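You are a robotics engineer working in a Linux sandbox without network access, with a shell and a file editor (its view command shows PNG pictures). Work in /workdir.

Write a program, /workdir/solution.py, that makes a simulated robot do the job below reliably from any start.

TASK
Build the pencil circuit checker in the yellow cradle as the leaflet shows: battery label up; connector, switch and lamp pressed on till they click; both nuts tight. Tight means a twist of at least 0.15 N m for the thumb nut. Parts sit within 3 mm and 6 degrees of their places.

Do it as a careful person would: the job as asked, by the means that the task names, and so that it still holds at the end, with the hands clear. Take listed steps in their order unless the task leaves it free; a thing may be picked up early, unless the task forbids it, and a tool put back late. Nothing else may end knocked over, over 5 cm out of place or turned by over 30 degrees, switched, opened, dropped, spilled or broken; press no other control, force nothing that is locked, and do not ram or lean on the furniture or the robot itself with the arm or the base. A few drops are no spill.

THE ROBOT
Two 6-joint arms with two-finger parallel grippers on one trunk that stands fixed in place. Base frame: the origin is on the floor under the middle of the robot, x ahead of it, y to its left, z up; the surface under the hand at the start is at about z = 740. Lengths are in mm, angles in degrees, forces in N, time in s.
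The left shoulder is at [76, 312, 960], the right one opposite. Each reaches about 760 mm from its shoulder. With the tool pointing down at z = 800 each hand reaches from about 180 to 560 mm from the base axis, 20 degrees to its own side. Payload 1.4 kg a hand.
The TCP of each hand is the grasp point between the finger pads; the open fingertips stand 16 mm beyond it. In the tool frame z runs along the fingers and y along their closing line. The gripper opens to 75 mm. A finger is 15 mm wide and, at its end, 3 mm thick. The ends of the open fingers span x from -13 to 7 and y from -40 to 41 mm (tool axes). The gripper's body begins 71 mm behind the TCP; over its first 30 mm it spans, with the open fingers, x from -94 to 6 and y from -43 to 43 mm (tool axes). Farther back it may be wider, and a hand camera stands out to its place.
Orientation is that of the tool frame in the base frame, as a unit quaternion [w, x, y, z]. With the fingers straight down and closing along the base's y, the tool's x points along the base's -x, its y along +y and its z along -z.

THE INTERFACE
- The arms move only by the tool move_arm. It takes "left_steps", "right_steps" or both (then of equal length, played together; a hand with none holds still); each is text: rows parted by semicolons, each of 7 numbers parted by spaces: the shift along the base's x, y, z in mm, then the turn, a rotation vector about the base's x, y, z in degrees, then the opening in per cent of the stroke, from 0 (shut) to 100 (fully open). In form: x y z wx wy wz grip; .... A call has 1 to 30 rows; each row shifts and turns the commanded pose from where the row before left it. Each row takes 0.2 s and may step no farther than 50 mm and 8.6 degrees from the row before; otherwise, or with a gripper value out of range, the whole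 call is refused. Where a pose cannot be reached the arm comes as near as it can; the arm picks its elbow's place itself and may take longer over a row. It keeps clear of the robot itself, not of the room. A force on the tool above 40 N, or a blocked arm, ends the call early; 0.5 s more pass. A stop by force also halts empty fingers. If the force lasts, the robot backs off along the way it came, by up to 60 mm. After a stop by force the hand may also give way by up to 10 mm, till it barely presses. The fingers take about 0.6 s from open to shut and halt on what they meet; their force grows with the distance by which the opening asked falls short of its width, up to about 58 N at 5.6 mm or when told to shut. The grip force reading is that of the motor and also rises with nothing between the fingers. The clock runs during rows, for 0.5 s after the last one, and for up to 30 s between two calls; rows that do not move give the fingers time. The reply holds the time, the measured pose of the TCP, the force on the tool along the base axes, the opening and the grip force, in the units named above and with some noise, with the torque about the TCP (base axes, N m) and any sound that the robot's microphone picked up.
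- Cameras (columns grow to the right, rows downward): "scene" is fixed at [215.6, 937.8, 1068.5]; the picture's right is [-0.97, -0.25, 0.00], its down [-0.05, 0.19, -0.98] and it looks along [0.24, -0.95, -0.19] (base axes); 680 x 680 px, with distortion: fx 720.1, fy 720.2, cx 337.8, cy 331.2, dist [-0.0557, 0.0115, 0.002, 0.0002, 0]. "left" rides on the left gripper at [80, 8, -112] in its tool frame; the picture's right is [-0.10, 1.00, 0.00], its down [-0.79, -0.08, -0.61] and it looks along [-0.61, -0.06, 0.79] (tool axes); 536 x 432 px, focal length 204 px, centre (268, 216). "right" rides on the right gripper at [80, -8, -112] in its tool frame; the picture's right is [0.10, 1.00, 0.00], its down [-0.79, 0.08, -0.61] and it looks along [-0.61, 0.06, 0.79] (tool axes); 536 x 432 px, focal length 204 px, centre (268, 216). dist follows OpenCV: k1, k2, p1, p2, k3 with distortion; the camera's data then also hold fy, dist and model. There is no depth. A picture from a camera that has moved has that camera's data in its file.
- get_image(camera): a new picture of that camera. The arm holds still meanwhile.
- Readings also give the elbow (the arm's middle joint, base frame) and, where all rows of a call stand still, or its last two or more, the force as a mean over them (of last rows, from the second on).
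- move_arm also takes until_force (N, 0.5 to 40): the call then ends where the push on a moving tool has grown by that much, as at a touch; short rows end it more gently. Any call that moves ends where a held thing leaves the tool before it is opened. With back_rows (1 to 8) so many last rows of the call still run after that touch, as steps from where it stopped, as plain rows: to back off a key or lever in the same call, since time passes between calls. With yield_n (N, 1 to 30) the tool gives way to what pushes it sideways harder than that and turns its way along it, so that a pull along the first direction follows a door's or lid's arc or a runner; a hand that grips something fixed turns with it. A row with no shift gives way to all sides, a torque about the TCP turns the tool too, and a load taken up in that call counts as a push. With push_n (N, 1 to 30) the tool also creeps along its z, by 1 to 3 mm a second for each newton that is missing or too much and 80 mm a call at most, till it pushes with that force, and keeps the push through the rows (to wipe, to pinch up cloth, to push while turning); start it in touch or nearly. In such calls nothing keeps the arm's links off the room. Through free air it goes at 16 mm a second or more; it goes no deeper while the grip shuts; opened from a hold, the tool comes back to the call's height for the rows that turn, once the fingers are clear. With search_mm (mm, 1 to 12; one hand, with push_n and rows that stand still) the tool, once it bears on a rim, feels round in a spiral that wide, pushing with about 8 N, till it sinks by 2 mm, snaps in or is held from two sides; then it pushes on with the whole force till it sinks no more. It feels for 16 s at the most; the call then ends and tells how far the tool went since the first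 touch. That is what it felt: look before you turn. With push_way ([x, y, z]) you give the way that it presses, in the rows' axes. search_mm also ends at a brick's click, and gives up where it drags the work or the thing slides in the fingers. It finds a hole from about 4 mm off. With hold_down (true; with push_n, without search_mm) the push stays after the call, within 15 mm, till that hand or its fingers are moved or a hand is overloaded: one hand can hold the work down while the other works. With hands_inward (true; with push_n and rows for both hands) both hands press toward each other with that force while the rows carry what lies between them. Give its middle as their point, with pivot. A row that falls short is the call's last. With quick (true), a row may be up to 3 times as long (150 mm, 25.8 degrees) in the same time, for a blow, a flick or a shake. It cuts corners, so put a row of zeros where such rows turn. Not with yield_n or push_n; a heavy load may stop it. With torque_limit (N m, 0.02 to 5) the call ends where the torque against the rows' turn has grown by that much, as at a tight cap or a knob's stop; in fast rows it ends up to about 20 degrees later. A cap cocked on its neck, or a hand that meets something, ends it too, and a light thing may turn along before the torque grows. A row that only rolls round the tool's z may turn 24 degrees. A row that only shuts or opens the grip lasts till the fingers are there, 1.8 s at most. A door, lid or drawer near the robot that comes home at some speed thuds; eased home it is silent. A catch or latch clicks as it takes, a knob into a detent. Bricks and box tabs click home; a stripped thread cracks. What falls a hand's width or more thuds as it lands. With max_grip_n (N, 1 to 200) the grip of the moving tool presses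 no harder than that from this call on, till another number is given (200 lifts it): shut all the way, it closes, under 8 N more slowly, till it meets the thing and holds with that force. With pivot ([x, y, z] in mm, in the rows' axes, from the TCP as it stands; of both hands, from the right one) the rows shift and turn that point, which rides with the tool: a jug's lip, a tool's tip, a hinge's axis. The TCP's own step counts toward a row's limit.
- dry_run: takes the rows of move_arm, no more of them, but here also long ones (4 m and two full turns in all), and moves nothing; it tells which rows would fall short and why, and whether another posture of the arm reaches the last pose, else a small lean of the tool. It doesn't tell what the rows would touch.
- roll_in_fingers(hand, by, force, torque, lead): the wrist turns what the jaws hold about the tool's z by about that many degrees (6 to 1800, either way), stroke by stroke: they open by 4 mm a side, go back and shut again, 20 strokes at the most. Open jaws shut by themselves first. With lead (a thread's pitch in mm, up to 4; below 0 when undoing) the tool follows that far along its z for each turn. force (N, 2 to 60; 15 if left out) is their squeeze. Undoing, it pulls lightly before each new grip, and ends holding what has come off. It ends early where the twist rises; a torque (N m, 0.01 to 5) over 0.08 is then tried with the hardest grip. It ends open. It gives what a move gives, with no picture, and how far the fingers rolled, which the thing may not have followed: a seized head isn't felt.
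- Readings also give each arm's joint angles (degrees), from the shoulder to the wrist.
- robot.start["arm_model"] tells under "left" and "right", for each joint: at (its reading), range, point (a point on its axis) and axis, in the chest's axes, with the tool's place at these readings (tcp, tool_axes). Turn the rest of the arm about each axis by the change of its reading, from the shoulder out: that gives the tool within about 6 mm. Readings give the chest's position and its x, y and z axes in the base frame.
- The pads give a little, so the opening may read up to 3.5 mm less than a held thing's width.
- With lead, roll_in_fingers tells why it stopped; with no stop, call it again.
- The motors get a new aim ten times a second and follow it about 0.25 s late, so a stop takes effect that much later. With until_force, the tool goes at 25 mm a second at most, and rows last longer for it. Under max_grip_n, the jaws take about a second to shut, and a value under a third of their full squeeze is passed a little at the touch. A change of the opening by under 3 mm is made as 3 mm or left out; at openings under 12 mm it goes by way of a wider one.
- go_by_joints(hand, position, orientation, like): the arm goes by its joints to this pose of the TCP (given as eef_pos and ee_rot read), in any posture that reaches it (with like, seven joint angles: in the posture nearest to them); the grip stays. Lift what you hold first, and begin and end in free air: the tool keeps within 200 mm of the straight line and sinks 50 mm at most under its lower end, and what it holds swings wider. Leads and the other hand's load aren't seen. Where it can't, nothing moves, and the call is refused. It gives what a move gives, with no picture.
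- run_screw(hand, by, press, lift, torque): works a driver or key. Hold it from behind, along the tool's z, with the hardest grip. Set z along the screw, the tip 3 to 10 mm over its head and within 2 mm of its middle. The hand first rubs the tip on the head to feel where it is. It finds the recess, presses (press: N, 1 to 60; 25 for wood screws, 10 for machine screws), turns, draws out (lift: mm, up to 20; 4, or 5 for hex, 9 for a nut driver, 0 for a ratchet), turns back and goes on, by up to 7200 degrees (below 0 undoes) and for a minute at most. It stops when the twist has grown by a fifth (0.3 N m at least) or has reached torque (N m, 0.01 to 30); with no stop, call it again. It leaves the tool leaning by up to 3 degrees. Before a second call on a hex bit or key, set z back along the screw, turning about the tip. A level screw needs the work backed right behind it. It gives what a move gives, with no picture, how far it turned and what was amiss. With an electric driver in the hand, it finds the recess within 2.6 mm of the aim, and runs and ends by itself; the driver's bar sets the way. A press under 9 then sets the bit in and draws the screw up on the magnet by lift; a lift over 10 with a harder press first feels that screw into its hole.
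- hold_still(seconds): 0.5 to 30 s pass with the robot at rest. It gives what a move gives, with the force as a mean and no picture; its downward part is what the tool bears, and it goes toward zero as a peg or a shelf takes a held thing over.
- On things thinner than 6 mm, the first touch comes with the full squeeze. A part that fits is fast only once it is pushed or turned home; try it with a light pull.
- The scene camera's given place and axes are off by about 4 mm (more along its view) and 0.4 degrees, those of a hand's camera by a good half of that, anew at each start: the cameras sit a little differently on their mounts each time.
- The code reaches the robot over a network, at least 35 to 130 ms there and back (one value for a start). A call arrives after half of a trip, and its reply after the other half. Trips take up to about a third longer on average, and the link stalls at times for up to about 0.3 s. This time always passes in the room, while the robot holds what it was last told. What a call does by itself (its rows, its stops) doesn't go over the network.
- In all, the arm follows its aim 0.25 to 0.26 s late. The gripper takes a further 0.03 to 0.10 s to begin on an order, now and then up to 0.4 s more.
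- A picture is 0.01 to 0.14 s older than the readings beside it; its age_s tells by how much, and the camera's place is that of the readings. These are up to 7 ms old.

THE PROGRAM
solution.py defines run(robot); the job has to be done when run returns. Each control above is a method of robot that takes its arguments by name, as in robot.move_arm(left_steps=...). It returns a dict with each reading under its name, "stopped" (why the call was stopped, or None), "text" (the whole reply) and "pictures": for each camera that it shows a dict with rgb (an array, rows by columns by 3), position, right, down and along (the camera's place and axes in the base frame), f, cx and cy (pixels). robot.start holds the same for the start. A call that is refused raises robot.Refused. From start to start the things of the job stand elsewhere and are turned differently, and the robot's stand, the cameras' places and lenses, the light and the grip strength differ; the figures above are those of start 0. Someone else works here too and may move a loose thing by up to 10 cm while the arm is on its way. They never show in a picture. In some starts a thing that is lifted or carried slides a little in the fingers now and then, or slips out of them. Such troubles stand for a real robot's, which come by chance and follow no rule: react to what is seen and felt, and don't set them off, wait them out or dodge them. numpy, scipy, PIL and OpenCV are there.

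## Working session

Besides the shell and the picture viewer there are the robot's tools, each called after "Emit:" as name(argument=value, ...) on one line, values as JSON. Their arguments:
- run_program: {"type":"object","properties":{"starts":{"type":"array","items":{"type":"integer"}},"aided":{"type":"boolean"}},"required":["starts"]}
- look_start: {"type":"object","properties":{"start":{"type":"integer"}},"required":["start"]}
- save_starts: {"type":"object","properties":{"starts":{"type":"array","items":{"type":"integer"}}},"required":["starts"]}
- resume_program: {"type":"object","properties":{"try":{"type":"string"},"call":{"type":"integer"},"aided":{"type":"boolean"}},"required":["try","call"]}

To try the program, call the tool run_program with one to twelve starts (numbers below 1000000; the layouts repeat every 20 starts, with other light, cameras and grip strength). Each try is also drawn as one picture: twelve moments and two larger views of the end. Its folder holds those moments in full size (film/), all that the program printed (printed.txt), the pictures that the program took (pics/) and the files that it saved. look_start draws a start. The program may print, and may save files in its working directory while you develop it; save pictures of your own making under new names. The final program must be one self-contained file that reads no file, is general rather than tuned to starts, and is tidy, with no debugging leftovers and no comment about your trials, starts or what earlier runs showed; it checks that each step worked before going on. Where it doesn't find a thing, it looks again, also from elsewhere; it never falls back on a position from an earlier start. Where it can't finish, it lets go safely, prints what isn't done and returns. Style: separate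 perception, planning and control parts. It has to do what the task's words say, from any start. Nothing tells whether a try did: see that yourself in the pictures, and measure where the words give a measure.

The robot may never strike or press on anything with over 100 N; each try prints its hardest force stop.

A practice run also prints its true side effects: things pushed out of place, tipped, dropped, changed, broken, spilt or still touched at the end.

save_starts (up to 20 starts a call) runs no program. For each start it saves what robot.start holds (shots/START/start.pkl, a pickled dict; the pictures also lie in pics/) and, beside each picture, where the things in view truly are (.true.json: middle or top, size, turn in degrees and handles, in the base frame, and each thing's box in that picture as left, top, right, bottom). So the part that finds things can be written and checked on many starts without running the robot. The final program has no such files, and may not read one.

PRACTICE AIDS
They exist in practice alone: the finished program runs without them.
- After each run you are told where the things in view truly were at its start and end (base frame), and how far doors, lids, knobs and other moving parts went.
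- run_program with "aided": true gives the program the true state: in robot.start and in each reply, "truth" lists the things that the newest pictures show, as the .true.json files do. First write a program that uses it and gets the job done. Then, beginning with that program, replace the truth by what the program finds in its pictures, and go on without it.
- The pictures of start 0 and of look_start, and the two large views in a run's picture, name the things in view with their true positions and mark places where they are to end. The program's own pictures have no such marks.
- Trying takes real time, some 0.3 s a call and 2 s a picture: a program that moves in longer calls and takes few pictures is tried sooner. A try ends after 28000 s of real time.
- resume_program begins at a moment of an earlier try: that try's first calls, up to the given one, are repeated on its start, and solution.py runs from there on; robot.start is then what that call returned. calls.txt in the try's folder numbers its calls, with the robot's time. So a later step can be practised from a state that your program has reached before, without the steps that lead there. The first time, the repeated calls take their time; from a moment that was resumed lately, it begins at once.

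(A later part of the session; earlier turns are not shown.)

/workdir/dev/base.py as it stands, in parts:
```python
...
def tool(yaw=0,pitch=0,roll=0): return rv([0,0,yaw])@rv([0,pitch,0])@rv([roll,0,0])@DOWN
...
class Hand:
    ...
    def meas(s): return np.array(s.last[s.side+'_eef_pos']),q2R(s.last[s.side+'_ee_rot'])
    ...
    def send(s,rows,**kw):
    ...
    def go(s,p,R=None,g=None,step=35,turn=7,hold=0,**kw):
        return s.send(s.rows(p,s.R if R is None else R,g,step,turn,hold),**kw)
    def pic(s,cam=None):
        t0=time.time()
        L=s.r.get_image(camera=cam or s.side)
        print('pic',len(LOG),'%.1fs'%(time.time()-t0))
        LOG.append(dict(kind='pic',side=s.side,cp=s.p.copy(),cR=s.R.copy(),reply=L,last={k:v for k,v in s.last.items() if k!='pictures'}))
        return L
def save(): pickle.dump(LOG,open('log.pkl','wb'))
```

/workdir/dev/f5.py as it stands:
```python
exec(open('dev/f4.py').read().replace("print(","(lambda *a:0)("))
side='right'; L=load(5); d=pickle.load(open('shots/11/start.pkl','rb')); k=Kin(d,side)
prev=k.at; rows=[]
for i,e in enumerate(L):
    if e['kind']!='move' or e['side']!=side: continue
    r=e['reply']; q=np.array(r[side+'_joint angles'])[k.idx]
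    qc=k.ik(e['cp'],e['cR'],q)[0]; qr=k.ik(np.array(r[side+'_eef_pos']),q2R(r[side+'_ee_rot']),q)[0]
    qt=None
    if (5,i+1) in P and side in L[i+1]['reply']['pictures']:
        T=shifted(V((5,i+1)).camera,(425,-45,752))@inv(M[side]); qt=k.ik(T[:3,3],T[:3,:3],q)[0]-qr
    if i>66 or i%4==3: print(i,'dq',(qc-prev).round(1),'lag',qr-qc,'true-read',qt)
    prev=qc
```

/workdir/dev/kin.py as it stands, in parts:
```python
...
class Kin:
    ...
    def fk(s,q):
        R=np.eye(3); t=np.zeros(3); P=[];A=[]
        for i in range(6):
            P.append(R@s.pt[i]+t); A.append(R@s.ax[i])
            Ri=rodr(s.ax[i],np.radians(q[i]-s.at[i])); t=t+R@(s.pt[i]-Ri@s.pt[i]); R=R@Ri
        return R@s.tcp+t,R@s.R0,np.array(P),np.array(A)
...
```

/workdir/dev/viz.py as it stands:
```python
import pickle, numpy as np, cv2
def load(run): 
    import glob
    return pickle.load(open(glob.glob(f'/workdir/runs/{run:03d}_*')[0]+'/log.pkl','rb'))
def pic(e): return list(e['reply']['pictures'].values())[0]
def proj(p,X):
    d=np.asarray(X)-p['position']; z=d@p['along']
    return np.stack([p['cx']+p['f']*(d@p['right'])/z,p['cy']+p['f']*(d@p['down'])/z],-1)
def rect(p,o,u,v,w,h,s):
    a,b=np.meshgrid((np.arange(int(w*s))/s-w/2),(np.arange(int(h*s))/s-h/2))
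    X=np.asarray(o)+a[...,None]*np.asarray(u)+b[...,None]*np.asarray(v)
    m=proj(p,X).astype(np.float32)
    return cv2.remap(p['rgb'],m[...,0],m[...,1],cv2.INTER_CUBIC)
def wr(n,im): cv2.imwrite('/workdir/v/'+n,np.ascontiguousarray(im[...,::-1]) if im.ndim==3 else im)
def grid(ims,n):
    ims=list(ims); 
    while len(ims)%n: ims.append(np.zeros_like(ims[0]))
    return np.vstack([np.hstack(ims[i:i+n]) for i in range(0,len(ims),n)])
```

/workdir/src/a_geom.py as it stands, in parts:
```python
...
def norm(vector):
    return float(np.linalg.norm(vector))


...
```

```bash
cd /workdir; python3 -c "
import pickle,numpy as np
np.set_printoptions(precision=3,suppress=True,linewidth=160)
d=pickle.load(open('shots/0/start.pkl','rb'))
print(d.keys())
for s in ('left','right'):
    for k,v in d['arm_model'][s].items(): print(s,k,v)
print(d['text'][:1500])
import sys; sys.path.insert(0,'dev')
from kin import Kin
for st in (0,5):
  d=pickle.load(open(f'shots/{st}/start.pkl','rb'))
  for s in ('left','right'):
    k=Kin(d,s); p,R,P,A=k.fk(np.zeros(6)); print(s,p,R,P,A,sep='\n')
"; cat dev/fitdims.py; cat shots/0/pics/000_right.true.json | head -60
```

```text
dict_keys(['stopped', 'text', 't', 'left_eef_pos', 'left_ee_rot', 'left_ft_force', 'left_ft_torque', 'left_gripper_width', 'left_grip_force', 'left_joint angles', 'left_elbow', 'right_eef_pos', 'right_ee_rot', 'right_ft_force', 'right_ft_torque', 'right_gripper_width', 'right_grip_force', 'right_joint angles', 'right_elbow', 'chest position', 'chest axes', 'pictures', 'arm_model'])
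left at [-37.54, 4.32, 0.0, 94.21, 81.15, 90.51, -37.25]
left range [[-148.0, 173.0], [-88.0, 118.0], [0.0, 0.0], [2.0, 175.0], [-88.0, 88.0], [2.0, 178.0], [-118.0, 118.0]]
left point [[60.0, 300.0, -40.9], [75.9, 312.2, 0.0], [75.9, 312.2, 0.0], [91.7, 324.3, 263.2], [290.8, 477.4, 286.2], [322.5, 501.7, 212.4], [291.1, 478.0, 176.9]]
left axis [[0.0, 0.0, -1.0], [-0.6093, 0.7929, 0.0], [0.0, 0.0, 0.0], [-0.6093, 0.7929, 0.0], [-0.6093, 0.7929, 0.0], [0.7929, 0.6093, 0.0054], [0.0012, -0.0104, 0.9999]]
left slides [False, False, False, False, False, False, False]
left tcp [246.9, 479.1, 46.0]
left tool_axes [[-1.0, -0.0051, 0.0011], [-0.0051, 0.9999, 0.0104], [-0.0012, 0.0104, -0.9999]]
right at [30.1, 14.11, 0.0, 90.81, 74.69, 90.15, 29.83]
right range [[-148.0, 173.0], [-88.0, 118.0], [0.0, 0.0], [2.0, 175.0], [-88.0, 88.0], [2.0, 178.0], [-118.0, 118.0]]
right point [[60.0, -300.0, -40.9], [77.3, -289.9, 0.0], [77.3, -289.9, 0.0], [133.0, -257.7, 256.0], [351.2, -131.2, 250.9], [385.8, -111.2, 177.2], [351.9, -130.9, 141.6]]
right axis [[0.0, 0.0, 1.0], [-0.5015, 0.8652, 0.0], [0.0, 0.0, 0.0], [-0.5015, 0.8652, 0.0], [-0.5015, 0.8652, 0.0], [-0.8652, -0.5015, -0.0068], [0.0072, 0.0012, -1.0]]
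right slides [False, False, False, False, False, False, False]
right tcp [308.8, -131.0, 10.3]
right tool_axes [[-1.0, -0.0047, -0.0072], [-0.0047, 1.0, 0.0012], [0.0072, 0.0012, -1.0]]
t: 0.0
left_eef_pos: [246.7, 479.2, 1005.9]
left_ee_rot: [-0.001, -0.002, 1.0, 0.005]
left_ft_force: [-0.6, 0.5, 0.1]
left_ft_torque: [-0.01, -0.03, 0.03]
left_gripper_width: 75.0
left_grip_force: 0.0
left_joint angles: [-37.5, 4.3, 0.0, 94.2, 81.2, 90.5, -37.2]
left_elbow: [91.9, 323.8, 1223.0]
right_eef_pos: [308.7, -131.1, 970.3]
right_ee_rot: [0.003, -0.003, 1.0, 0.001]
right_ft_force: [-1.3, 0.1, 0.0]
right_ft_torque: [0.0, -0.01, 0.01]
right_gripper_width: 75.0
right_grip_force: 0.1
right_joint angles: [30.1, 14.1, 0.0, 90.8, 74.7, 90.1, 29.8]
right_elbow: [133.0, -257.9, 1216.0]
chest position: [0.1, -0.1, 960.1]
chest axes: [[1.0, 0.0004, 0.0], [-0.0004, 1.0, 0.0], [0.0, 0.0, 1.0]]
left
[  64.154  133.667 1543.025]
[[ 1.  0.  0.]
 [ 0.  0. -1.]
 [-0.  1.  0.]]
[[  59.98   299.924  919.2  ]
 [  80.021  299.918  960.1  ]
 [  80.04   299.885 1224.051]
 [  20.04   299.942 1469.02 ]
 [ -19.489  299.878 1543.042]
 [  20.055  264.606 1543.061]]
[[ 0.  0. -1.]
 [-0.  1.  0.]
 [-0.  1.  0.]
 [-0.  1. -0.]
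 [-1. -0.  0.]
 [-0.  1. -0.]]
right
[  64.197 -133.793 1543.054]
[[ 1.  0. -0.]
 [ 0. -0.  1.]
 [ 0. -1. -0.]]
[[  60.22  -300.076  919.2  ]
 [  80.252 -300.006  960.1  ]
 [  80.24  -300.08  1224.061]
 [  20.23  -300.082 1469.088]
 [ -19.232 -300.144 1543.058]
 [  20.205 -264.797 1543.009]]
[[ 0.  0.  1.]
 [-0.  1.  0.]
 [-0.  1. -0.]
 [-0.  1. -0.]
 [ 1.  0. -0.]
 [-0.  1. -0.]]
left
[  63.994  133.566 1543.153]
[[ 1.  0.  0.]
 [ 0. -0. -1.]
 [-0.  1. -0.]]
[[  60.     299.9    919.1  ]
 [  80.019  299.887  960.   ]
 [  79.971  299.887 1223.99 ]
 [  19.953  299.884 1469.06 ]
 [ -19.472  299.899 1543.116]
 [  19.934  264.646 1543.075]]
[[ 0.  0. -1.]
 [ 0.  1.  0.]
 [ 0.  1.  0.]
 [ 0.  1. -0.]
 [-1. -0.  0.]
 [-0.  1.  0.]]
right
[  64.007 -133.746 1542.85 ]
[[ 1. -0. -0.]
 [ 0.  0.  1.]
 [-0. -1.  0.]]
[[  60.    -300.1    919.1  ]
 [  79.99  -300.029  960.   ]
 [  80.067 -300.069 1223.977]
 [  20.034 -300.041 1468.924]
 [ -19.467 -300.135 1542.876]
 [  20.005 -264.78  1542.856]]
[[ 0.  0.  1.]
 [-0.  1.  0.]
 [-0.  1.  0.]
 [-0.  1.  0.]
 [ 1.  0. -0.]
 [-0.  1.  0.]]
import sys; sys.path.insert(0,'dev')
exec(open('src/a_geom.py').read()); exec(open('src/c_view.py').read())
from viz import *
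np.set_printoptions(suppress=True,linewidth=200,precision=2)
P=pickle.load(open('dev/posed.pkl','rb'))
def V(k):
    p=dict(P[k]); p['cx']+=.5; p['cy']+=.5; return View(p)
def fit(build,par,views,reaches=(4,3,2,2,1.5,1.5),prior=3.):
    """build(par,k)->(solids,frame); every solid must keep its corner order"""
    names=list(par); x=np.array([par[n] for n in names],float); x0=x.copy()
    for reach in reaches:
        H=np.eye(len(x))/prior**2; g=H@(x0-x); cache={}
        tot=[];
        for k,v in views.items():
            key=getattr(build,'key',lambda k:k[0])(k)
            if key not in cache:
                sol,fr=build(dict(zip(names,x)),k)
                global Solid
                S0=Solid
                class Light:
                    def __init__(s,c,*a,**kw): s.corners=np.array(c,float)
                Solid=Light
                D=[]
                for j in range(len(x)):
                    y=x.copy(); y[j]+=.01; s2,f2=build(dict(zip(names,y)),k)
                    D.append([(apply(f2,b.corners)-apply(fr,a.corners))/.01 for a,b in zip(sol,s2)])
                Solid=S0
                dp=[];pts=[]
                for i,s in enumerate(sol):
                    d=s.corners[None]-s.points[:,None]; t=(d*s.ways[:,None]).sum(2); off=np.linalg.norm(d-t[...,None]*s.ways[:,None],axis=2)
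                    w=(off<1e-5)/np.maximum(abs(t),1e-9); w/=w.sum(1)[:,None]
                    dp.append(np.stack([w@D[j][i] for j in range(len(x))],1)); pts.append(s.points)
                from scipy.spatial import cKDTree
                cache[key]=sol,fr,np.vstack(dp),cKDTree(np.vstack(pts))
            sol,fr,dp,tree=cache[key]
            pts,n=visible_edges(v,sol,fr,v.screens)
            if not len(pts): continue
            W=apply(fr,pts); px=v.project(W); off,st=nearest_edges(v,px,n,reach)
            J=((v.project(W[:,None]+.01*dp[tree.query(pts)[1]])-px[:,None])*n[:,None]).sum(2)/.01
            w=st**2/(st**2+15**2)/(1+(off/(reach*.4))**2)**2
            H+=J.T@(J*w[:,None]); g+=J.T@(w*off); tot.append(np.sqrt((w*off**2).sum()/w.sum()))
        x+=np.linalg.solve(H,g)
    sd=np.sqrt(np.diag(np.linalg.inv(H)))
    print(' '.join('%s=%.2f%s'%(n,a,'?' if s>.4 else '') for n,a,s in zip(names,x,sd))); print('rms',np.array(tot))
    return dict(zip(names,x))
def overlay(v,bodies,size=500,pad=8,flip=True):
    pts=np.vstack([v.project(apply(fr,visible_edges(v,sol,fr,v.screens)[0])) for sol,fr in bodies])
    c=(pts.min(0)+pts.max(0))/2; w=(pts.max(0)-pts.min(0)).max()+2*pad; s=size/w
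    M=np.array([[s,0,size/2-s*c[0]],[0,s,size/2-s*c[1]]])
    im=np.clip(cv2.warpAffine(v.rgb,M,(size,size),flags=cv2.INTER_CUBIC),0,255).astype(np.uint8)
    for p in pts*s+M[:,2]: cv2.circle(im,(int(round(p[0])),int(round(p[1]))),1,(255,0,255),-1)
    return im[::-1,::-1] if flip else im
{"time_s": 0.0, "things": [{"name": "kit battery", "centre": [574.0, 310.0, 761.0], "size": [26.0, 18.0, 49.0], "yaw": -90.0, "tilt": 90, "foot_top_z": [752.0, 769.0], "box": [434, 254, 460, 272]}, {"name": "probe pencil", "centre": [523.0, 230.0, 769.0], "size": [7.0, 8.0, 172.0], "yaw": 0.0, "tilt": 90, "foot_top_z": [766.0, 773.0], "box": [408, 217, 456, 273]}, {"name": "probe pencil", "centre": [523.0, 180.0, 769.0], "size": [7.0, 8.0, 172.0], "yaw": 0.0, "tilt": 90, "foot_top_z": [766.0, 773.0], "box": [392, 214, 431, 265]}, {"name": "clamp bar", "centre": [608.0, 148.0, 756.0], "size": [62.0, 14.0, 9.0], "yaw": -160.0, "tilt": 0, "foot_top_z": [752.0, 761.0]}, {"name": "clamp bar", "centre": [571.0, -27.0, 756.0], "size": [62.0, 14.0, 9.0], "yaw": 120.0, "tilt": 0, "foot_top_z": [752.0, 761.0], "box": [292, 243, 317, 256]}, {"name": "battery connector", "centre": [475.0, 310.0, 759.0], "size": [26.0, 14.0, 10.0], "yaw": -90.0, "tilt": 90, "foot_top_z": [752.0, 766.0], "box": [467, 228, 486, 236]}, {"name": "thumb nut", "centre": [379.0, -13.0, 759.0], "size": [22.0, 22.0, 14.0], "yaw": -135.0, "tilt": 0, "foot_top_z": [752.0, 766.0], "box": [330, 169, 345, 183]}, {"name": "thumb nut", "centre": [390.0, -134.0, 759.0], "size": [22.0, 22.0, 14.0], "yaw": 63.0, "tilt": 0, "foot_top_z": [752.0, 766.0], "box": [260, 168, 274, 182]}, {"name": "plug-in switch", "centre": [441.0, -254.0, 765.0], "size": [20.0, 16.0, 26.0], "yaw": 122.0, "tilt": 0, "foot_top_z": [752.0, 778.0], "box": [192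, 188, 206, 201]}, {"name": "plug-in lamp", "centre": [572.0, -270.0, 767.0], "size": [20.0, 16.0, 31.0], "yaw": -27.0, "tilt": 0, "foot_top_z": [752.0, 783.0]}, {"name": "grey school sock", "centre": [412.0, 614.0, 748.0], "corners": [[405.0, 742.0, 749.0], [422.0, 462.0, 750.0], [471.0, 490.0, 751.0], [450.0, 754.0, 749.0]], "top_z": 756.0, "own_corners": [[447.0, 756.0, 749.0], [346.0, 620.0, 749.0], [422.0, 462.0, 750.0], [471.0, 490.0, 751.0]], "lies_open": 1.0, "neck": [416.0, 642.0, 745.0]}, {"name": "checker cradle", "centre": [503.0, 55.0, 773.0], "size": [60.0, 163.0, 42.0], "yaw": -90.0, "tilt": 0, "foot_top_z": [752.0, 794.0], "box": [342, 196, 383, 235]}, {"name": "sock tray", "centre": [450.0, 613.0, 746.0], "size": [350.0, 255.0, 12.0], "yaw": -90.0, "tilt": 0, "foot_top_z": [740.0, 752.0], "box": [494, 224, 536, 269]}, {"name": "green work board", "centre": [525.0, 55.0, 755.0], "size": [660.0, 300.0, 30.0], "yaw": -90.0, "tilt": 0, "foot_top_z": [740.0, 770.0], "box": [186, 154, 536, 287]}, {"name": "grey school sock", "centre": [496.0, 614.0, 748.0], "corners": [[489.0, 742.0, 749.0], [506.0, 462.0, 750.0], [555.0, 490.0, 751.0], [534.0, 754.0, 749.0]], "top_z": 756.0, "own_corners": [[531.0, 756.0, 749.0], [430.0, 620.0, 749.0], [506.0, 462.0, 750.0], [555.0, 490.0, 751.0]], "lies_open": 1.0, "neck": [500.0, 642.0, 745.0], "box": [519, 243, 536, 262]}]}
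```

```bash
cd /workdir; tail -45 runs/005_start11/printed.txt | grep -v '^pic'; python3 dev/f5.py | tail -40
```

```text
right t=83.8 cmd [ 399. -120.  800.] err [-1.   0.7 -1.8] [-0.2  0.5 -0.1] F [1.8, 0.6, -0.6] w 26.0 None [] 0.7s
right t=84.6 cmd [ 398. -120.  800.] err [-0.3  1.3 -0.9] [-0.2  0.5 -0. ] F [2.0, 0.9, -0.2] w 26.0 None [] 1.0s
right t=85.4 cmd [ 398. -119.  800.] err [-0.6  0.7 -0.9] [-0.2  0.3  0.1] F [1.8, 0.1, -0.4] w 26.0 None [] 0.8s
right t=86.2 cmd [ 398. -118.  800.] err [ 0.   1.2 -0.3] [-0.1  0.3  0.2] F [0.1, -0.8, -0.4] w 26.0 None [] 0.9s
right t=87.0 cmd [ 398. -117.  800.] err [-0.1  0.7 -0.3] [-0.1  0.3  0.3] F [-1.8, -0.6, -0.5] w 26.0 None [] 0.8s
right t=87.8 cmd [ 398. -116.  800.] err [-0.2  1.2  0. ] [-0.1  0.2  0.3] F [-0.7, -0.3, -0.7] w 26.0 None [] 0.7s
right t=88.6 cmd [ 398. -117.  800.] err [-0.3  1.8 -0.2] [-0.1  0.2  0.3] F [0.1, 1.0, 0.6] w 26.0 None [] 0.8s
right t=89.4 cmd [ 398. -118.  800.] err [-0.9  1.4 -0.8] [-0.1  0.2  0.2] F [1.7, -0.1, 0.1] w 26.0 None [] 0.8s
right t=90.2 cmd [ 398. -119.  800.] err [-0.3  1.6 -0.5] [-0.1  0.3  0.1] F [0.3, 0.2, 0.2] w 26.0 None [] 0.8s
right t=91.0 cmd [ 398. -120.  800.] err [ 0.1  2.1 -0.9] [-0.1  0.3 -0. ] F [-0.4, 0.1, 0.1] w 26.0 None [] 0.6s
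right t=91.9 cmd [ 398. -121.  800.] err [-1.  2. -1.] [-0.2  0.3 -0.1] F [1.8, 0.9, -0.4] w 26.0 None [] 0.8s
right t=92.7 cmd [ 398. -122.  800.] err [-0.9  2.  -1. ] [-0.2  0.5 -0.2] F [1.0, 0.3, 0.1] w 26.0 None [] 0.8s
right t=93.5 cmd [ 398. -122.  801.] err [-0.6  1.6 -1. ] [-0.2  0.3 -0.2] F [1.2, 0.8, -0.5] w 26.0 None [] 0.7s
right t=94.3 cmd [ 398. -122.  802.] err [-0.6  1.8 -1.5] [-0.1  0.3 -0.2] F [1.0, -0.2, -0.4] w 26.0 None [] 0.9s
right t=95.1 cmd [ 398. -122.  803.] err [-0.4  1.4 -2.2] [-0.1  0.3 -0.2] F [-1.1, -0.2, -0.6] w 26.0 None [] 0.8s
right t=95.9 cmd [ 398. -122.  804.] err [ 0.   1.9 -1.6] [-0.   0.1 -0.1] F [1.2, 1.4, 0.9] w 26.0 None [] 0.7s
right t=96.7 cmd [ 398. -122.  803.] err [ 0.   1.9 -0.6] [-0.   0.1 -0.1] F [1.9, 0.5, -0.1] w 26.0 None [] 0.7s
right t=97.5 cmd [ 398. -122.  802.] err [-0.9  1.7 -0.2] [-0.1  0.2 -0.1] F [0.7, 1.1, -0.7] w 26.0 None [] 0.7s
right t=98.4 cmd [ 398. -122.  801.] err [-0.6  1.9  0.4] [-0.1  0.2 -0.1] F [0.0, 0.1, -0.7] w 26.0 None [] 0.7s
right t=99.2 cmd [ 398. -122.  800.] err [-1.1  1.6  1.2] [-0.1  0.2 -0.1] F [0.4, 0.8, -1.1] w 26.0 None [] 0.7s
right t=100.0 cmd [ 398. -122.  799.] err [-1.1  1.6  2.1] [-0.1  0.2 -0.1] F [-1.3, -1.4, 0.8] w 26.0 None [] 1.0s
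right t=100.8 cmd [ 398. -122.  798.] err [-0.7  2.   1.9] [-0.1  0.2 -0.1] F [-1.7, 0.7, 0.1] w 26.0 None [] 0.9s
23 dq [ -0.    6.4   6.  -12.4  -0.   -0. ] lag [ 0.04 -0.3   0.07 -0.09 -0.24 -0.25] true-read [ 1.11  0.41 -0.68  0.81  3.38 -0.07]
27 dq [-0.   3.2  3.3 -6.5 -0.  -0. ] lag [-0.07 -0.01 -0.85  1.    0.05  0.04] true-read [ 1.24  0.67 -1.11  0.97  3.42  0.07]
31 dq [-0.   4.4  3.4 -7.8 -0.   0. ] lag [ 0.02 -0.18  0.07  0.04 -0.3  -0.27] true-read [ 0.92  0.57 -1.04  0.75  3.06 -0.19]
35 dq [ 0.   2.9  3.8 -6.7  0.   0. ] lag [ 0.01 -0.45  0.56 -0.12  0.24  0.3 ] true-read [ 1.03  0.85 -1.73  1.1   3.   -0.09]
39 dq [ 0.   6.6  0.4 -7.   0.  -0. ] lag [-0.28 -0.83  0.08 -0.12 -0.45 -0.3 ] true-read [ 1.15 -0.44 -0.05  0.6   2.4   0.28]
43 dq [ 0.   6.1  0.8 -6.9  0.  -0. ] lag [ 0.   -0.11 -0.08  0.45  0.44 -0.02] true-read [ 1.47 -0.44  0.31 -0.04  3.    0.89]
47 dq [-0.   8.6  0.5 -9.1 -0.   0. ] lag [-0.02 -0.05  0.35 -0.17 -0.44 -0.5 ] true-read [ 1.03 -0.58 -0.23  1.09  2.7   0.26]
51 dq [-0.   8.6  0.6 -9.2  0.  -0. ] lag [ 0.22  0.05  0.45 -0.46  0.14  0.42] true-read [ 1.51 -0.69  0.13  0.59  3.15  0.61]
55 dq [ 11.7  13.1 -17.    4.    0.   11.7] lag [-0.3   0.57 -1.33  1.92  1.57 -0.17] true-read None
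68 dq [ -1.6  14.2   7.7 -21.9   0.  -71.6] lag [ 0.1   0.03 -0.34  0.41 -0.05  0.44] true-read [ 0.9   0.5  -0.94  0.41  3.11  0.41]
70 dq [-0.1  0.2 -0.3  0.1  0.  -0.1] lag [ 0.17  0.11 -0.25  0.39  0.    0.51] true-read [ 0.89  0.53 -0.84  0.22  3.05  0.32]
72 dq [-0.1  0.2 -0.3  0.1 -0.  -0.1] lag [ 0.25 -0.06 -0.09  0.15 -0.    0.48] true-read [ 0.87  0.52 -0.88  0.31  3.06  0.34]
74 dq [-0.1  0.2 -0.3  0.1 -0.  -0.1] lag [ 0.29 -0.04 -0.03  0.07 -0.    0.63] true-read [ 0.89  0.55 -0.93  0.25  3.06  0.2 ]
76 dq [-0.1  0.2 -0.3  0.1 -0.  -0.1] lag [ 0.22 -0.06 -0.04 -0.05 -0.05  0.45] true-read [ 1.01  0.51 -0.88  0.24  3.12  0.32]
78 dq [ 0.1 -0.2  0.3 -0.1 -0.   0.1] lag [ 0.19  0.08 -0.33  0.1  -0.05  0.42] true-read [ 0.98  0.58 -0.95  0.27  3.11  0.29]
80 dq [ 0.1 -0.2  0.3 -0.1  0.   0.1] lag [ 0.23  0.2  -0.38  0.18 -0.    0.46] true-read [ 0.89  0.64 -1.01  0.33  3.07  0.2 ]
82 dq [ 0.1 -0.2  0.3 -0.1 -0.   0.1] lag [ 0.16  0.37 -0.69  0.32 -0.    0.39] true-read [ 0.9   0.65 -1.    0.34  3.06  0.21]
84 dq [ 0.1 -0.2  0.3 -0.1  0.   0.1] lag [ 0.16  0.58 -0.85  0.52  0.    0.28] true-read [ 0.84  0.61 -0.89  0.28  3.05  0.26]
86 dq [ 0.1 -0.2  0.3 -0.1  0.   0.1] lag [ 0.14  0.52 -0.38  0.37  0.01  0.25] true-read [ 0.84  0.65 -0.92  0.32  3.05  0.24]
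88 dq [ 0.1 -0.2  0.3 -0.1 -0.   0.1] lag [ 0.18  0.61 -0.77  0.67  0.01  0.18] true-read [ 0.78  0.58 -0.78  0.16  3.05  0.25]
90 dq [ 0.1  0.1 -0.2  0.1 -0.   0.1] lag [ 0.15  0.42 -0.45  0.44  0.06  0.04] true-read [ 0.75  0.67 -0.94  0.32  3.    0.27]
92 dq [ 0.1  0.1 -0.2  0.1 -0.   0.1] lag [ 0.15  0.47 -0.71  0.59 -0.04 -0.08] true-read [ 0.81  0.55 -0.8   0.18  3.1   0.26]
94 dq [ 0.1  0.1 -0.2  0.1 -0.   0.1] lag [ 0.11  0.42 -0.61  0.54 -0.04 -0.24] true-read [ 0.81  0.5  -0.76  0.14  3.1   0.3 ]
96 dq [ 0.1  0.1 -0.2  0.1  0.   0.1] lag [ 0.19  0.32 -0.53  0.46  0.   -0.15] true-read [ 0.79  0.52 -0.8   0.17  3.05  0.2 ]
98 dq [-0.1 -0.1  0.2 -0.1  0.  -0.1] lag [ 0.27  0.38 -0.58  0.45  0.   -0.07] true-read [ 0.84  0.54 -0.82  0.21  3.06  0.24]
100 dq [-0.1 -0.1  0.2 -0.1  0.  -0.1] lag [ 0.25  0.29 -0.27  0.23  0.    0.02] true-read [ 0.98  0.71 -1.1   0.48  3.05  0.28]
102 dq [-0.1 -0.1  0.2 -0.1  0.  -0.1] lag [ 0.21  0.47 -0.64  0.53 -0.05  0.09] true-read [ 1.14  0.61 -0.87  0.25  3.1   0.32]
104 dq [-0.1 -0.1  0.2 -0.1  0.  -0.1] lag [ 0.23  0.61 -0.81  0.55 -0.05  0.23] true-read [ 1.14  0.55 -0.84  0.26  3.1   0.3 ]
106 dq [-0.1 -0.1  0.2 -0.1  0.  -0.1] lag [ 0.31  0.45 -0.49  0.44  0.05  0.43] true-read [ 1.09  0.72 -1.05  0.44  3.    0.22]
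108 dq [-0.1 -0.1  0.2 -0.1 -0.  -0.1] lag [ 0.28  0.56 -0.65  0.6   0.01  0.51] true-read [ 1.12  0.65 -0.9   0.29  3.05  0.25]
110 dq [-0.  -0.1 -0.1  0.2 -0.  -0. ] lag [ 0.23  0.48 -0.54  0.46  0.06  0.46] true-read [ 1.08  0.63 -0.87  0.25  3.    0.24]
112 dq [ 0.  -0.1 -0.1  0.2 -0.   0. ] lag [ 0.22  0.51 -0.46  0.31 -0.05  0.44] true-read [ 1.09  0.64 -0.88  0.24  3.1   0.25]
114 dq [-0.  -0.1 -0.1  0.2 -0.  -0. ] lag [ 0.16  0.58 -0.41  0.19 -0.04  0.38] true-read [ 1.1   0.64 -0.87  0.18  3.1   0.25]
116 dq [-0.  -0.1 -0.1  0.2 -0.  -0. ] lag [ 0.2   0.41 -0.3  -0.   -0.05  0.32] true-read [ 1.05  0.6  -0.9   0.22  3.11  0.31]
118 dq [ 0.   0.1  0.1 -0.2  0.  -0. ] lag [ 0.2   0.31 -0.38  0.17 -0.05  0.32] true-read [ 1.05  0.6  -0.9   0.22  3.11  0.31]
120 dq [-0.   0.1  0.1 -0.2  0.  -0. ] lag [ 0.25  0.22 -0.3   0.33  0.    0.37] true-read [ 1.    0.57 -0.84  0.23  3.05  0.26]
122 dq [ 0.   0.1  0.1 -0.2  0.   0. ] lag [ 0.26  0.23 -0.47  0.49  0.    0.37] true-read [ 0.99  0.46 -0.77  0.23  3.05  0.25]
124 dq [-0.   0.1  0.1 -0.2  0.  -0. ] lag [ 0.25  0.04 -0.33  0.54  0.    0.37] true-read [ 0.99  0.56 -0.87  0.25  3.05  0.26]
126 dq [ 0.   0.1  0.1 -0.2  0.  -0. ] lag [ 0.25 -0.06 -0.39  0.7   0.    0.37] true-read [ 0.99  0.56 -0.89  0.27  3.05  0.26]
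128 dq [ 0.   0.1  0.1 -0.2 -0.   0. ] lag [ 0.28  0.07 -0.56  0.74  0.    0.39] true-read [ 0.97  0.48 -0.78  0.2   3.05  0.23]
```

```bash
cd /workdir; cat > dev/exp_stiff.py <<'EOF'
def run(robot):
    h=Hand(robot,'right')
    T={t['name']:np.array(t['centre']) for t in robot.start['truth']}
    b=T['green work board']*[1,1,0]+[0,0,752]
    try:
        h.go(b+[0,-90,120],tool(),g=0)
        h.go(b+[0,-90,36],tool(),g=0)
        for i in range(14):
            r=h.go(h.p+[0,0,-3],hold=2); h.pic()
            if np.linalg.norm(r['right_ft_force'])>28 or r['stopped']: break
        print(r['text'])
        h.go(b+[0,-90,40],hold=2)
        r=h.go(h.p+[0,0,-35],until_force=4); print(r['text']); h.pic()
        r=h.send([[0]*7]*3); print(r['text']); h.pic()
        r=h.send([[0]*7]*10,push_n=20); print(r['text']); h.pic()
        r=h.send([[0]*7]*3); print(r['text']); h.pic()
        h.send([[0,0,30,0,0,0,0]]*2); h.p,h.R=h.meas()
        h.go(b+[-175,-90,80],tool()); h.go(b+[-175,-90,14],tool()); h.pic()
        for i in range(16):
            r=h.go(h.p+[4,0,0],hold=2); h.pic()
            if np.linalg.norm(r['right_ft_force'])>28 or r['stopped']: break
        h.go(b+[-175,-90,14],tool()); h.go(b+[-175,-90,100],tool())
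    finally: save()
EOF
cat dev/base.py dev/kin.py dev/exp_stiff.py > solution.py
```

```text
(no output)
```

Emit:
run_program(starts=[4,7,11], aided=true)

```text
start 4: the program ran to its end; ended at 57 s after 75 calls; force stops 0; side effects: none; picture: runs/006_start4/film.png
truly, at the start (base frame, mm): kit battery middle [474.0, 160.0, 761.0], turned -90.0 degrees; probe pencil middle [423.0, 80.0, 769.0], turned 0.0 degrees; probe pencil middle [423.0, 30.0, 769.0], turned 0.0 degrees; clamp bar middle [556.0, -96.0, 756.0], turned -67.0 degrees; clamp bar middle [414.0, -227.0, 756.0], turned -68.0 degrees; battery connector middle [375.0, 160.0, 759.0], turned -90.0 degrees; thumb nut middle [360.0, -200.0, 759.0], turned 90.0 degrees; thumb nut middle [339.0, -259.0, 759.0], turned -23.0 degrees; plug-in switch middle [396.0, -395.0, 765.0], turned -13.0 degrees; plug-in lamp middle [301.0, -316.0, 767.0], turned 76.0 degrees; grey school sock middle [312.0, 464.0, 748.0], its own corners (two of the hem, then the upper outer ends) [[347.0, 605.0, 749.0], [246.0, 470.0, 749.0], [322.0, 312.0, 750.0], [371.0, 340.0, 751.0]], the middle of its top edge [317.0, 492.0, 745.0], 100% lying open; sock tray middle [350.0, 463.0, 746.0], turned -90.0 degrees; grey school sock middle [396.0, 464.0, 748.0], its own corners (two of the hem, then the upper outer ends) [[431.0, 605.0, 749.0], [330.0, 470.0, 749.0], [406.0, 312.0, 750.0], [455.0, 340.0, 751.0]], the middle of its top edge [401.0, 492.0, 745.0], 100% lying open; checker cradle middle [403.0, -95.0, 773.0], turned -90.0 degrees; green work board middle [425.0, -95.0, 755.0], turned -90.0 degrees; pink wiping cloth middle [576.0, 408.0, 766.0], its own corners [[611.0, 320.0, 753.0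], [599.0, 391.0, 745.0], [541.0, 531.0, 786.0], [614.0, 349.0, 777.0]], 24% lying open
truly, at the end (base frame, mm): kit battery middle [474.0, 160.0, 761.0], turned -90.0 degrees; probe pencil middle [423.0, 80.0, 769.0], turned 0.0 degrees; probe pencil middle [423.0, 30.0, 769.0], turned 0.0 degrees; clamp bar middle [556.0, -96.0, 756.0], turned -67.0 degrees; clamp bar middle [414.0, -227.0, 756.0], turned -68.0 degrees; battery connector middle [375.0, 160.0, 759.0], turned -90.0 degrees; thumb nut middle [360.0, -200.0, 759.0], turned 90.0 degrees; thumb nut middle [338.0, -259.0, 759.0], turned -23.0 degrees; plug-in switch middle [395.0, -395.0, 765.0], turned -13.0 degrees; plug-in lamp middle [300.0, -316.0, 767.0], turned 76.0 degrees; checker cradle middle [403.0, -95.0, 773.0], turned -90.0 degrees; green work board middle [425.0, -95.0, 755.0], turned -90.0 degrees; grey school sock middle [312.0, 464.0, 748.0], its own corners (two of the hem, then the upper outer ends) [[347.0, 605.0, 749.0], [246.0, 470.0, 749.0], [322.0, 312.0, 750.0], [371.0, 340.0, 751.0]], the middle of its top edge [317.0, 492.0, 745.0], 100% lying open; sock tray middle [350.0, 463.0, 746.0], turned -90.0 degrees; grey school sock middle [396.0, 464.0, 748.0], its own corners (two of the hem, then the upper outer ends) [[431.0, 605.0, 749.0], [330.0, 470.0, 749.0], [406.0, 312.0, 750.0], [455.0, 340.0, 751.0]], the middle of its top edge [401.0, 492.0, 745.0], 100% lying open; pink wiping cloth middle [576.0, 408.0, 766.0], its own corners [[611.0, 320.0, 753.0], [599.0, 391.0, 745.0], [541.0, 531.0, 786.0], [614.0, 349.0, 777.0]], 24% lying open
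, 0.8, -0.7] w 0.0 None [] 1.5s
right t=31.9 cmd [ 250. -185.  832.] err [ 1.1 -1.6  0.6] [0.1 0.1 0.5] F [1.5, 0.9, 0.6] w 0.0 None [] 1.8s
right t=33.0 cmd [ 250. -185.  766.] err [-1.2 -2.1  4.1] [-0.   0.2  0.3] F [0.3, 1.4, 0.7] w 0.0 None [] 1.1s
pic 40 1.6s
right t=34.2 cmd [ 254. -185.  766.] err [-2.3 -1.7  2.8] [ 0.   0.2 -0. ] F [-1.1, -0.5, 0.9] w 0.0 None [] 1.0s
pic 42 1.0s
right t=35.8 cmd [ 258. -185.  766.] err [-0.1 -1.   3.3] [ 0.2 -0.2 -0.3] F [-1.0, 0.5, 1.2] w 0.0 None [] 1.2s
pic 44 0.8s
right t=37.1 cmd [ 262. -185.  766.] err [-1.4 -0.7  2.2] [ 0.1 -0.1 -0.3] F [-1.6, 0.7, 0.5] w 0.0 None [] 1.0s
pic 46 0.7s
right t=38.4 cmd [ 266. -185.  766.] err [-1.1 -1.5  2.3] [ 0.1 -0.2 -0.3] F [-1.4, 0.0, -0.1] w 0.0 None [] 1.1s
pic 48 1.4s
right t=39.8 cmd [ 270. -185.  766.] err [-1.  -1.   2.1] [ 0.1 -0.2 -0.3] F [-0.7, -0.2, 0.9] w 0.0 None [] 1.2s
pic 50 0.9s
right t=41.1 cmd [ 274. -185.  766.] err [-1.1 -1.2  1.8] [ 0.1 -0.1 -0.3] F [-1.2, -1.0, 0.2] w 0.0 None [] 1.3s
pic 52 1.0s
right t=42.4 cmd [ 278. -185.  766.] err [-1.1 -0.1  2. ] [ 0.1 -0.2 -0.3] F [-1.5, -0.2, 0.4] w 0.0 None [] 1.0s
pic 54 0.9s
right t=43.7 cmd [ 282. -185.  766.] err [-1.8 -0.4  2.3] [ 0.1  0.  -0.3] F [-1.0, 0.6, 0.3] w 0.0 None [] 1.5s
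pic 56 1.5s
right t=45.0 cmd [ 286. -185.  766.] err [-1.6 -0.2  2.2] [ 0.1 -0.1 -0.3] F [-1.4, 0.9, 1.7] w 0.0 None [] 2.2s
pic 58 1.1s
right t=46.3 cmd [ 290. -185.  766.] err [-2.6  0.1  2.3] [ 0.2  0.1 -0.3] F [-1.6, 0.9, 2.6] w 0.0 None [] 3.0s
pic 60 1.1s
right t=47.6 cmd [ 294. -185.  766.] err [-5.1 -0.4  2.7] [ 0.1  0.7 -0.5] F [-1.5, 0.4, 1.3] w 0.0 None [] 2.8s
pic 62 0.9s
right t=49.0 cmd [ 298. -185.  766.] err [-4.7 -0.7  2.5] [ 0.   0.7 -0.3] F [-0.3, 0.4, 0.8] w 0.0 None [] 2.6s
pic 64 1.7s
right t=50.3 cmd [ 302. -185.  766.] err [-5.4 -1.6  2.6] [ 0.   0.9 -0.3] F [-1.7, 0.1, 2.1] w 0.0 None [] 2.6s
pic 66 1.0s
right t=51.6 cmd [ 306. -185.  766.] err [-3.2 -1.3  2.5] [ 0.   0.3 -0.3] F [-0.7, -0.1, 0.1] w 0.0 None [] 2.1s
pic 68 0.9s
right t=52.9 cmd [ 310. -185.  766.] err [-5.5 -1.7  2.5] [-0.1  0.7 -0.3] F [-1.7, 0.0, 1.7] w 0.0 None [] 2.4s
pic 70 0.9s
right t=54.2 cmd [ 314. -185.  766.] err [-5.2 -1.4  2.6] [-0.1  0.7 -0.3] F [-1.6, -0.3, 2.1] w 0.0 None [] 2.8s
pic 72 1.6s
right t=55.3 cmd [ 250. -185.  766.] err [ 4.3 -1.6  0.9] [-0.2 -1.4  0.5] F [0.3, -0.3, -1.0] w 0.0 None [] 2.2s
right t=56.5 cmd [ 250. -185.  852.] err [-0.7 -3.4 -0.7] [-0.5 -0.3  0.3] F [0.2, -0.2, -0.4] w 0.0 None [] 1.3s

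start 7: the program ran to its end; ended at 52 s after 75 calls; force stops 0; side effects: none; picture: runs/006_start7/film.png
truly, at the start (base frame, mm): kit battery middle [474.0, 210.0, 761.0], turned -90.0 degrees; probe pencil middle [423.0, 130.0, 769.0], turned -2.0 degrees; probe pencil middle [423.0, 80.0, 769.0], turned -2.0 degrees; clamp bar middle [529.0, 82.0, 756.0], turned -173.0 degrees; clamp bar middle [380.0, -163.0, 756.0], turned -48.0 degrees; battery connector middle [375.0, 210.0, 759.0], turned -90.0 degrees; thumb nut middle [555.0, -65.0, 759.0], turned 61.0 degrees; thumb nut middle [392.0, -223.0, 759.0], turned 175.0 degrees; plug-in switch middle [355.0, -322.0, 765.0], turned 156.0 degrees; plug-in lamp middle [448.0, -347.0, 767.0], turned -78.0 degrees; grey school sock middle [312.0, 514.0, 748.0], its own corners (two of the hem, then the upper outer ends) [[347.0, 656.0, 749.0], [246.0, 520.0, 749.0], [322.0, 362.0, 750.0], [371.0, 390.0, 751.0]], the middle of its top edge [316.0, 542.0, 745.0], 100% lying open; sock tray middle [350.0, 513.0, 746.0], turned -90.0 degrees; checker cradle middle [404.0, -45.0, 773.0], turned -90.0 degrees; grey school sock middle [396.0, 514.0, 748.0], its own corners (two of the hem, then the upper outer ends) [[431.0, 656.0, 749.0], [330.0, 520.0, 749.0], [406.0, 362.0, 750.0], [455.0, 390.0, 751.0]], the middle of its top edge [400.0, 542.0, 745.0], 100% lying open; green work board middle [425.0, -45.0, 755.0], turned -90.0 degrees; pink wiping cloth middle [576.0, 459.0, 766.0], its own corners [[610.0, 371.0, 753.0], [599.0, 441.0, 745.0], [541.0, 581.0, 786.0], [614.0, 399.0, 777.0]], 24% lying open
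truly, at the end (base frame, mm): kit battery middle [474.0, 210.0, 761.0], turned -90.0 degrees; probe pencil middle [423.0, 130.0, 769.0], turned -2.0 degrees; probe pencil middle [423.0, 80.0, 769.0], turned -2.0 degrees; clamp bar middle [529.0, 82.0, 756.0], turned -173.0 degrees; clamp bar middle [380.0, -163.0, 756.0], turned -48.0 degrees; battery connector middle [375.0, 210.0, 759.0], turned -90.0 degrees; thumb nut middle [555.0, -65.0, 759.0], turned 61.0 degrees; thumb nut middle [392.0, -223.0, 759.0], turned 175.0 degrees; plug-in switch middle [355.0, -322.0, 765.0], turned 156.0 degrees; plug-in lamp middle [448.0, -347.0, 767.0], turned -78.0 degrees; checker cradle middle [403.0, -45.0, 773.0], turned -90.0 degrees; green work board middle [425.0, -45.0, 755.0], turned -90.0 degrees; grey school sock middle [312.0, 514.0, 748.0], its own corners (two of the hem, then the upper outer ends) [[347.0, 656.0, 749.0], [246.0, 520.0, 749.0], [322.0, 362.0, 750.0], [371.0, 390.0, 751.0]], the middle of its top edge [316.0, 542.0, 745.0], 100% lying open; sock tray middle [350.0, 513.0, 746.0], turned -90.0 degrees; grey school sock middle [396.0, 514.0, 748.0], its own corners (two of the hem, then the upper outer ends) [[431.0, 656.0, 749.0], [330.0, 520.0, 749.0], [406.0, 362.0, 750.0], [455.0, 390.0, 751.0]], the middle of its top edge [400.0, 542.0, 745.0], 100% lying open; pink wiping cloth middle [576.0, 459.0, 766.0], its own corners [[610.0, 371.0, 753.0], [599.0, 441.0, 745.0], [541.0, 581.0, 786.0], [614.0, 399.0, 777.0]], 24% lying open
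 [0.3 0.3 0.1] F [0.2, -0.6, -0.9] w 0.0 None [] 1.3s
right t=29.2 cmd [ 250. -135.  832.] err [1.1 0.1 2.1] [0.  0.  0.1] F [1.8, 1.0, -0.3] w 0.0 None [] 2.1s
right t=30.2 cmd [ 250. -135.  766.] err [-0.3  0.6  3.5] [-0.1  0.1 -0.1] F [0.3, 0.6, 0.4] w 0.0 None [] 1.7s
pic 40 0.9s
right t=31.4 cmd [ 254. -135.  766.] err [-0.3  0.6  2.5] [ 0.  -0.  -0.3] F [-1.3, -0.9, 0.8] w 0.0 None [] 1.2s
pic 42 0.8s
right t=32.6 cmd [ 258. -135.  766.] err [-0.5  0.6  2.1] [ 0.  -0.1 -0.3] F [-0.3, -1.4, 0.4] w 0.0 None [] 1.0s
pic 44 0.8s
right t=33.8 cmd [ 262. -135.  766.] err [0.3 0.5 2.2] [ 0.  -0.1 -0.3] F [-1.0, -1.0, 0.1] w 0.0 None [] 1.0s
pic 46 0.8s
right t=35.0 cmd [ 266. -135.  766.] err [0.  0.5 2.8] [ 0.1 -0.2 -0.5] F [-0.8, 0.0, 0.0] w 0.0 None [] 1.1s
pic 48 1.3s
right t=36.2 cmd [ 270. -135.  766.] err [0.4 0.9 2.6] [ 0.1 -0.2 -0.5] F [-1.6, -0.5, 0.4] w 0.0 None [] 1.1s
pic 50 0.9s
right t=37.4 cmd [ 274. -135.  766.] err [0.3 0.9 2.5] [ 0.1 -0.3 -0.5] F [-1.2, -0.1, 0.5] w 0.0 None [] 1.1s
pic 52 0.8s
right t=38.6 cmd [ 278. -135.  766.] err [0.4 0.1 2.6] [ 0.1 -0.3 -0.5] F [-2.0, 0.0, 0.2] w 0.0 None [] 1.1s
pic 54 0.7s
right t=39.8 cmd [ 282. -135.  766.] err [0.5 1.2 2.6] [ 0.1 -0.2 -0.5] F [-0.1, -0.4, 0.5] w 0.0 None [] 1.5s
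pic 56 0.9s
right t=41.0 cmd [ 286. -135.  766.] err [-0.3  0.8  2.4] [ 0.  -0.2 -0.5] F [-0.5, -0.3, -0.4] w 0.0 None [] 1.6s
pic 58 1.5s
right t=42.2 cmd [ 290. -135.  766.] err [-0.3  0.1  2.3] [ 0.  -0.  -0.5] F [-0.6, -0.1, 0.7] w 0.0 None [] 1.5s
pic 60 0.9s
right t=43.4 cmd [ 294. -135.  766.] err [0.4 1.  2.7] [ 0.1 -0.2 -0.3] F [-0.2, -0.2, 0.0] w 0.0 None [] 1.8s
pic 62 0.9s
right t=44.6 cmd [ 298. -135.  766.] err [-0.2  0.7  2.7] [ 0.1 -0.  -0.5] F [-1.2, 0.0, 0.4] w 0.0 None [] 1.4s
pic 64 0.9s
right t=45.9 cmd [ 302. -135.  766.] err [0.  1.1 2.9] [ 0.1 -0.1 -0.5] F [-0.6, -0.9, 0.9] w 0.0 None [] 1.5s
pic 66 0.9s
right t=47.0 cmd [ 306. -135.  766.] err [-0.1  0.9  2.3] [ 0.1 -0.1 -0.5] F [-1.3, -0.1, 1.0] w 0.0 None [] 1.8s
pic 68 1.3s
right t=48.2 cmd [ 310. -135.  766.] err [-0.3  0.6  2.8] [ 0.1 -0.1 -0.5] F [-0.7, -0.3, 1.2] w 0.0 None [] 1.8s
pic 70 0.9s
right t=49.5 cmd [ 314. -135.  766.] err [0.1 0.4 2.6] [ 0.1 -0.1 -0.5] F [-1.4, -0.8, -0.1] w 0.0 None [] 1.5s
pic 72 0.9s
right t=50.5 cmd [ 250. -135.  766.] err [ 5.4 -0.1  0.7] [-0.3 -1.3  0.1] F [1.1, 0.6, -1.6] w 0.0 None [] 1.9s
right t=51.6 cmd [ 250. -135.  852.] err [ 1.3 -2.9  0.9] [-0.8 -0.5  0. ] F [0.6, -1.1, -0.8] w 0.0 None [] 1.1s

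start 11: the program ran to its end; ended at 53 s after 77 calls; force stops 0; side effects: none; picture: runs/006_start11/film.png
truly, at the start (base frame, mm): kit battery middle [474.0, 210.0, 761.0], turned -90.0 degrees; probe pencil middle [423.0, 130.0, 769.0], turned -5.0 degrees; probe pencil middle [423.0, 80.0, 769.0], turned -5.0 degrees; clamp bar middle [511.0, -158.0, 756.0], turned -148.0 degrees; clamp bar middle [505.0, 98.0, 756.0], turned 96.0 degrees; battery connector middle [375.0, 210.0, 759.0], turned -90.0 degrees; thumb nut middle [533.0, 17.0, 759.0], turned -127.0 degrees; thumb nut middle [317.0, -199.0, 759.0], turned -124.0 degrees; plug-in switch middle [459.0, -304.0, 765.0], turned -112.0 degrees; plug-in lamp middle [538.0, -338.0, 767.0], turned 75.0 degrees; checker cradle middle [403.0, -45.0, 773.0], turned -90.0 degrees; green work board middle [425.0, -45.0, 755.0], turned -90.0 degrees; circuit checker leaflet middle [707.0, -55.0, 873.0], turned -89.0 degrees
truly, at the end (base frame, mm): kit battery middle [474.0, 210.0, 761.0], turned -90.0 degrees; probe pencil middle [423.0, 130.0, 769.0], turned -5.0 degrees; probe pencil middle [423.0, 80.0, 769.0], turned -5.0 degrees; clamp bar middle [511.0, -158.0, 756.0], turned -148.0 degrees; clamp bar middle [505.0, 98.0, 756.0], turned 96.0 degrees; battery connector middle [375.0, 210.0, 759.0], turned -90.0 degrees; thumb nut middle [533.0, 17.0, 759.0], turned -127.0 degrees; thumb nut middle [317.0, -199.0, 759.0], turned -124.0 degrees; plug-in switch middle [459.0, -304.0, 765.0], turned -112.0 degrees; plug-in lamp middle [538.0, -338.0, 767.0], turned 75.0 degrees; checker cradle middle [403.0, -45.0, 773.0], turned -90.0 degrees; green work board middle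 [425.0, -45.0, 755.0], turned -90.0 degrees
9, -1.1] w 0.0 None [] 1.9s
right t=30.8 cmd [ 250. -135.  832.] err [3.  0.6 1.6] [-0.1  0.   0.6] F [1.9, -0.7, -0.2] w 0.0 None [] 2.0s
right t=31.8 cmd [ 250. -135.  766.] err [1.2 0.  1.6] [-0.  -0.3  0.5] F [-0.4, -0.4, 0.4] w 0.0 None [] 0.9s
pic 42 0.8s
right t=33.0 cmd [ 254. -135.  766.] err [1.  0.6 1.2] [ 0.  -0.3  0.2] F [0.1, -0.2, 1.0] w 0.0 None [] 1.5s
pic 44 0.8s
right t=34.2 cmd [ 258. -135.  766.] err [1.6 1.7 0.4] [ 0.1 -0.5  0.1] F [-0.8, -0.5, 0.4] w 0.0 None [] 1.0s
pic 46 1.2s
right t=35.4 cmd [ 262. -135.  766.] err [1.6 1.6 0.6] [ 0.1 -0.5  0.1] F [-0.5, -1.0, 0.5] w 0.0 None [] 1.5s
pic 48 0.7s
right t=36.6 cmd [ 266. -135.  766.] err [-0.8  0.8  1.1] [-0.1 -0.2  0.1] F [-1.4, -0.2, 0.9] w 0.0 None [] 2.6s
pic 50 0.9s
right t=37.8 cmd [ 270. -135.  766.] err [-3.9 -0.7  0.7] [-0.6  0.8  0.2] F [-2.3, -0.1, 0.7] w 0.0 None [] 2.4s
pic 52 0.9s
right t=39.0 cmd [ 274. -135.  766.] err [-7.5 -2.   2.1] [-0.8  1.6  0.1] F [-3.7, -0.2, 0.1] w 0.0 None [] 2.5s
pic 54 0.9s
right t=40.2 cmd [ 278. -135.  766.] err [-10.9  -3.1   2.2] [-0.9  2.3  0.1] F [-4.8, -0.7, 0.5] w 0.0 None [] 3.1s
pic 56 1.6s
right t=41.4 cmd [ 282. -135.  766.] err [-14.5  -3.7   2.9] [-1.   3.1  0.1] F [-4.5, 0.3, 0.7] w 0.0 None [] 2.8s
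pic 58 0.9s
right t=42.6 cmd [ 286. -135.  766.] err [-7.6 -1.4  2.7] [-0.7  1.5  0.2] F [-2.0, -1.0, 2.0] w 0.0 None [] 2.4s
pic 60 0.9s
right t=43.9 cmd [ 290. -135.  766.] err [-7.7 -1.3  2.7] [-0.6  1.6  0.2] F [-2.5, -0.2, 2.7] w 0.0 None [] 2.6s
pic 62 0.9s
right t=45.1 cmd [ 294. -135.  766.] err [-7.6 -1.7  2.4] [-0.6  1.5  0.1] F [-1.8, -0.9, 2.3] w 0.0 None [] 2.2s
pic 64 1.0s
right t=46.3 cmd [ 298. -135.  766.] err [-7.3 -1.3  2.6] [-0.6  1.5  0.1] F [-2.2, -0.8, 1.9] w 0.0 None [] 2.5s
pic 66 1.5s
right t=47.5 cmd [ 302. -135.  766.] err [-7.4 -0.8  2.4] [-0.6  1.5  0.2] F [-2.3, -1.0, 2.6] w 0.0 None [] 2.4s
pic 68 1.0s
right t=48.7 cmd [ 306. -135.  766.] err [-7.5 -1.   2.5] [-0.5  1.4  0.2] F [-2.3, -0.1, 1.4] w 0.0 None [] 2.2s
pic 70 0.8s
right t=49.9 cmd [ 310. -135.  766.] err [-7.4 -0.7  2.5] [-0.5  1.3  0.2] F [-1.2, -2.0, 2.2] w 0.0 None [] 2.7s
pic 72 0.9s
right t=51.1 cmd [ 314. -135.  766.] err [-6.3 -1.1  2.3] [-0.5  1.3  0.1] F [-1.8, -0.2, 2.4] w 0.0 None [] 3.0s
pic 74 0.9s
right t=52.1 cmd [ 250. -135.  766.] err [33.5  5.5  1.1] [-0.3 -8.5  0.8] F [8.6, -2.0, 15.9] w 0.0 None [] 2.4s
right t=53.3 cmd [ 250. -135.  852.] err [ 2.8 -0.7 -1.7] [-0.7 -0.6  0.8] F [1.0, 0.2, -0.4] w 0.0 None [] 2.7s
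```

```bash
ls /workdir/runs
```

```text
002_start1
003_start9
004_start13
005_start11
006_start11
006_start4
006_start7
```

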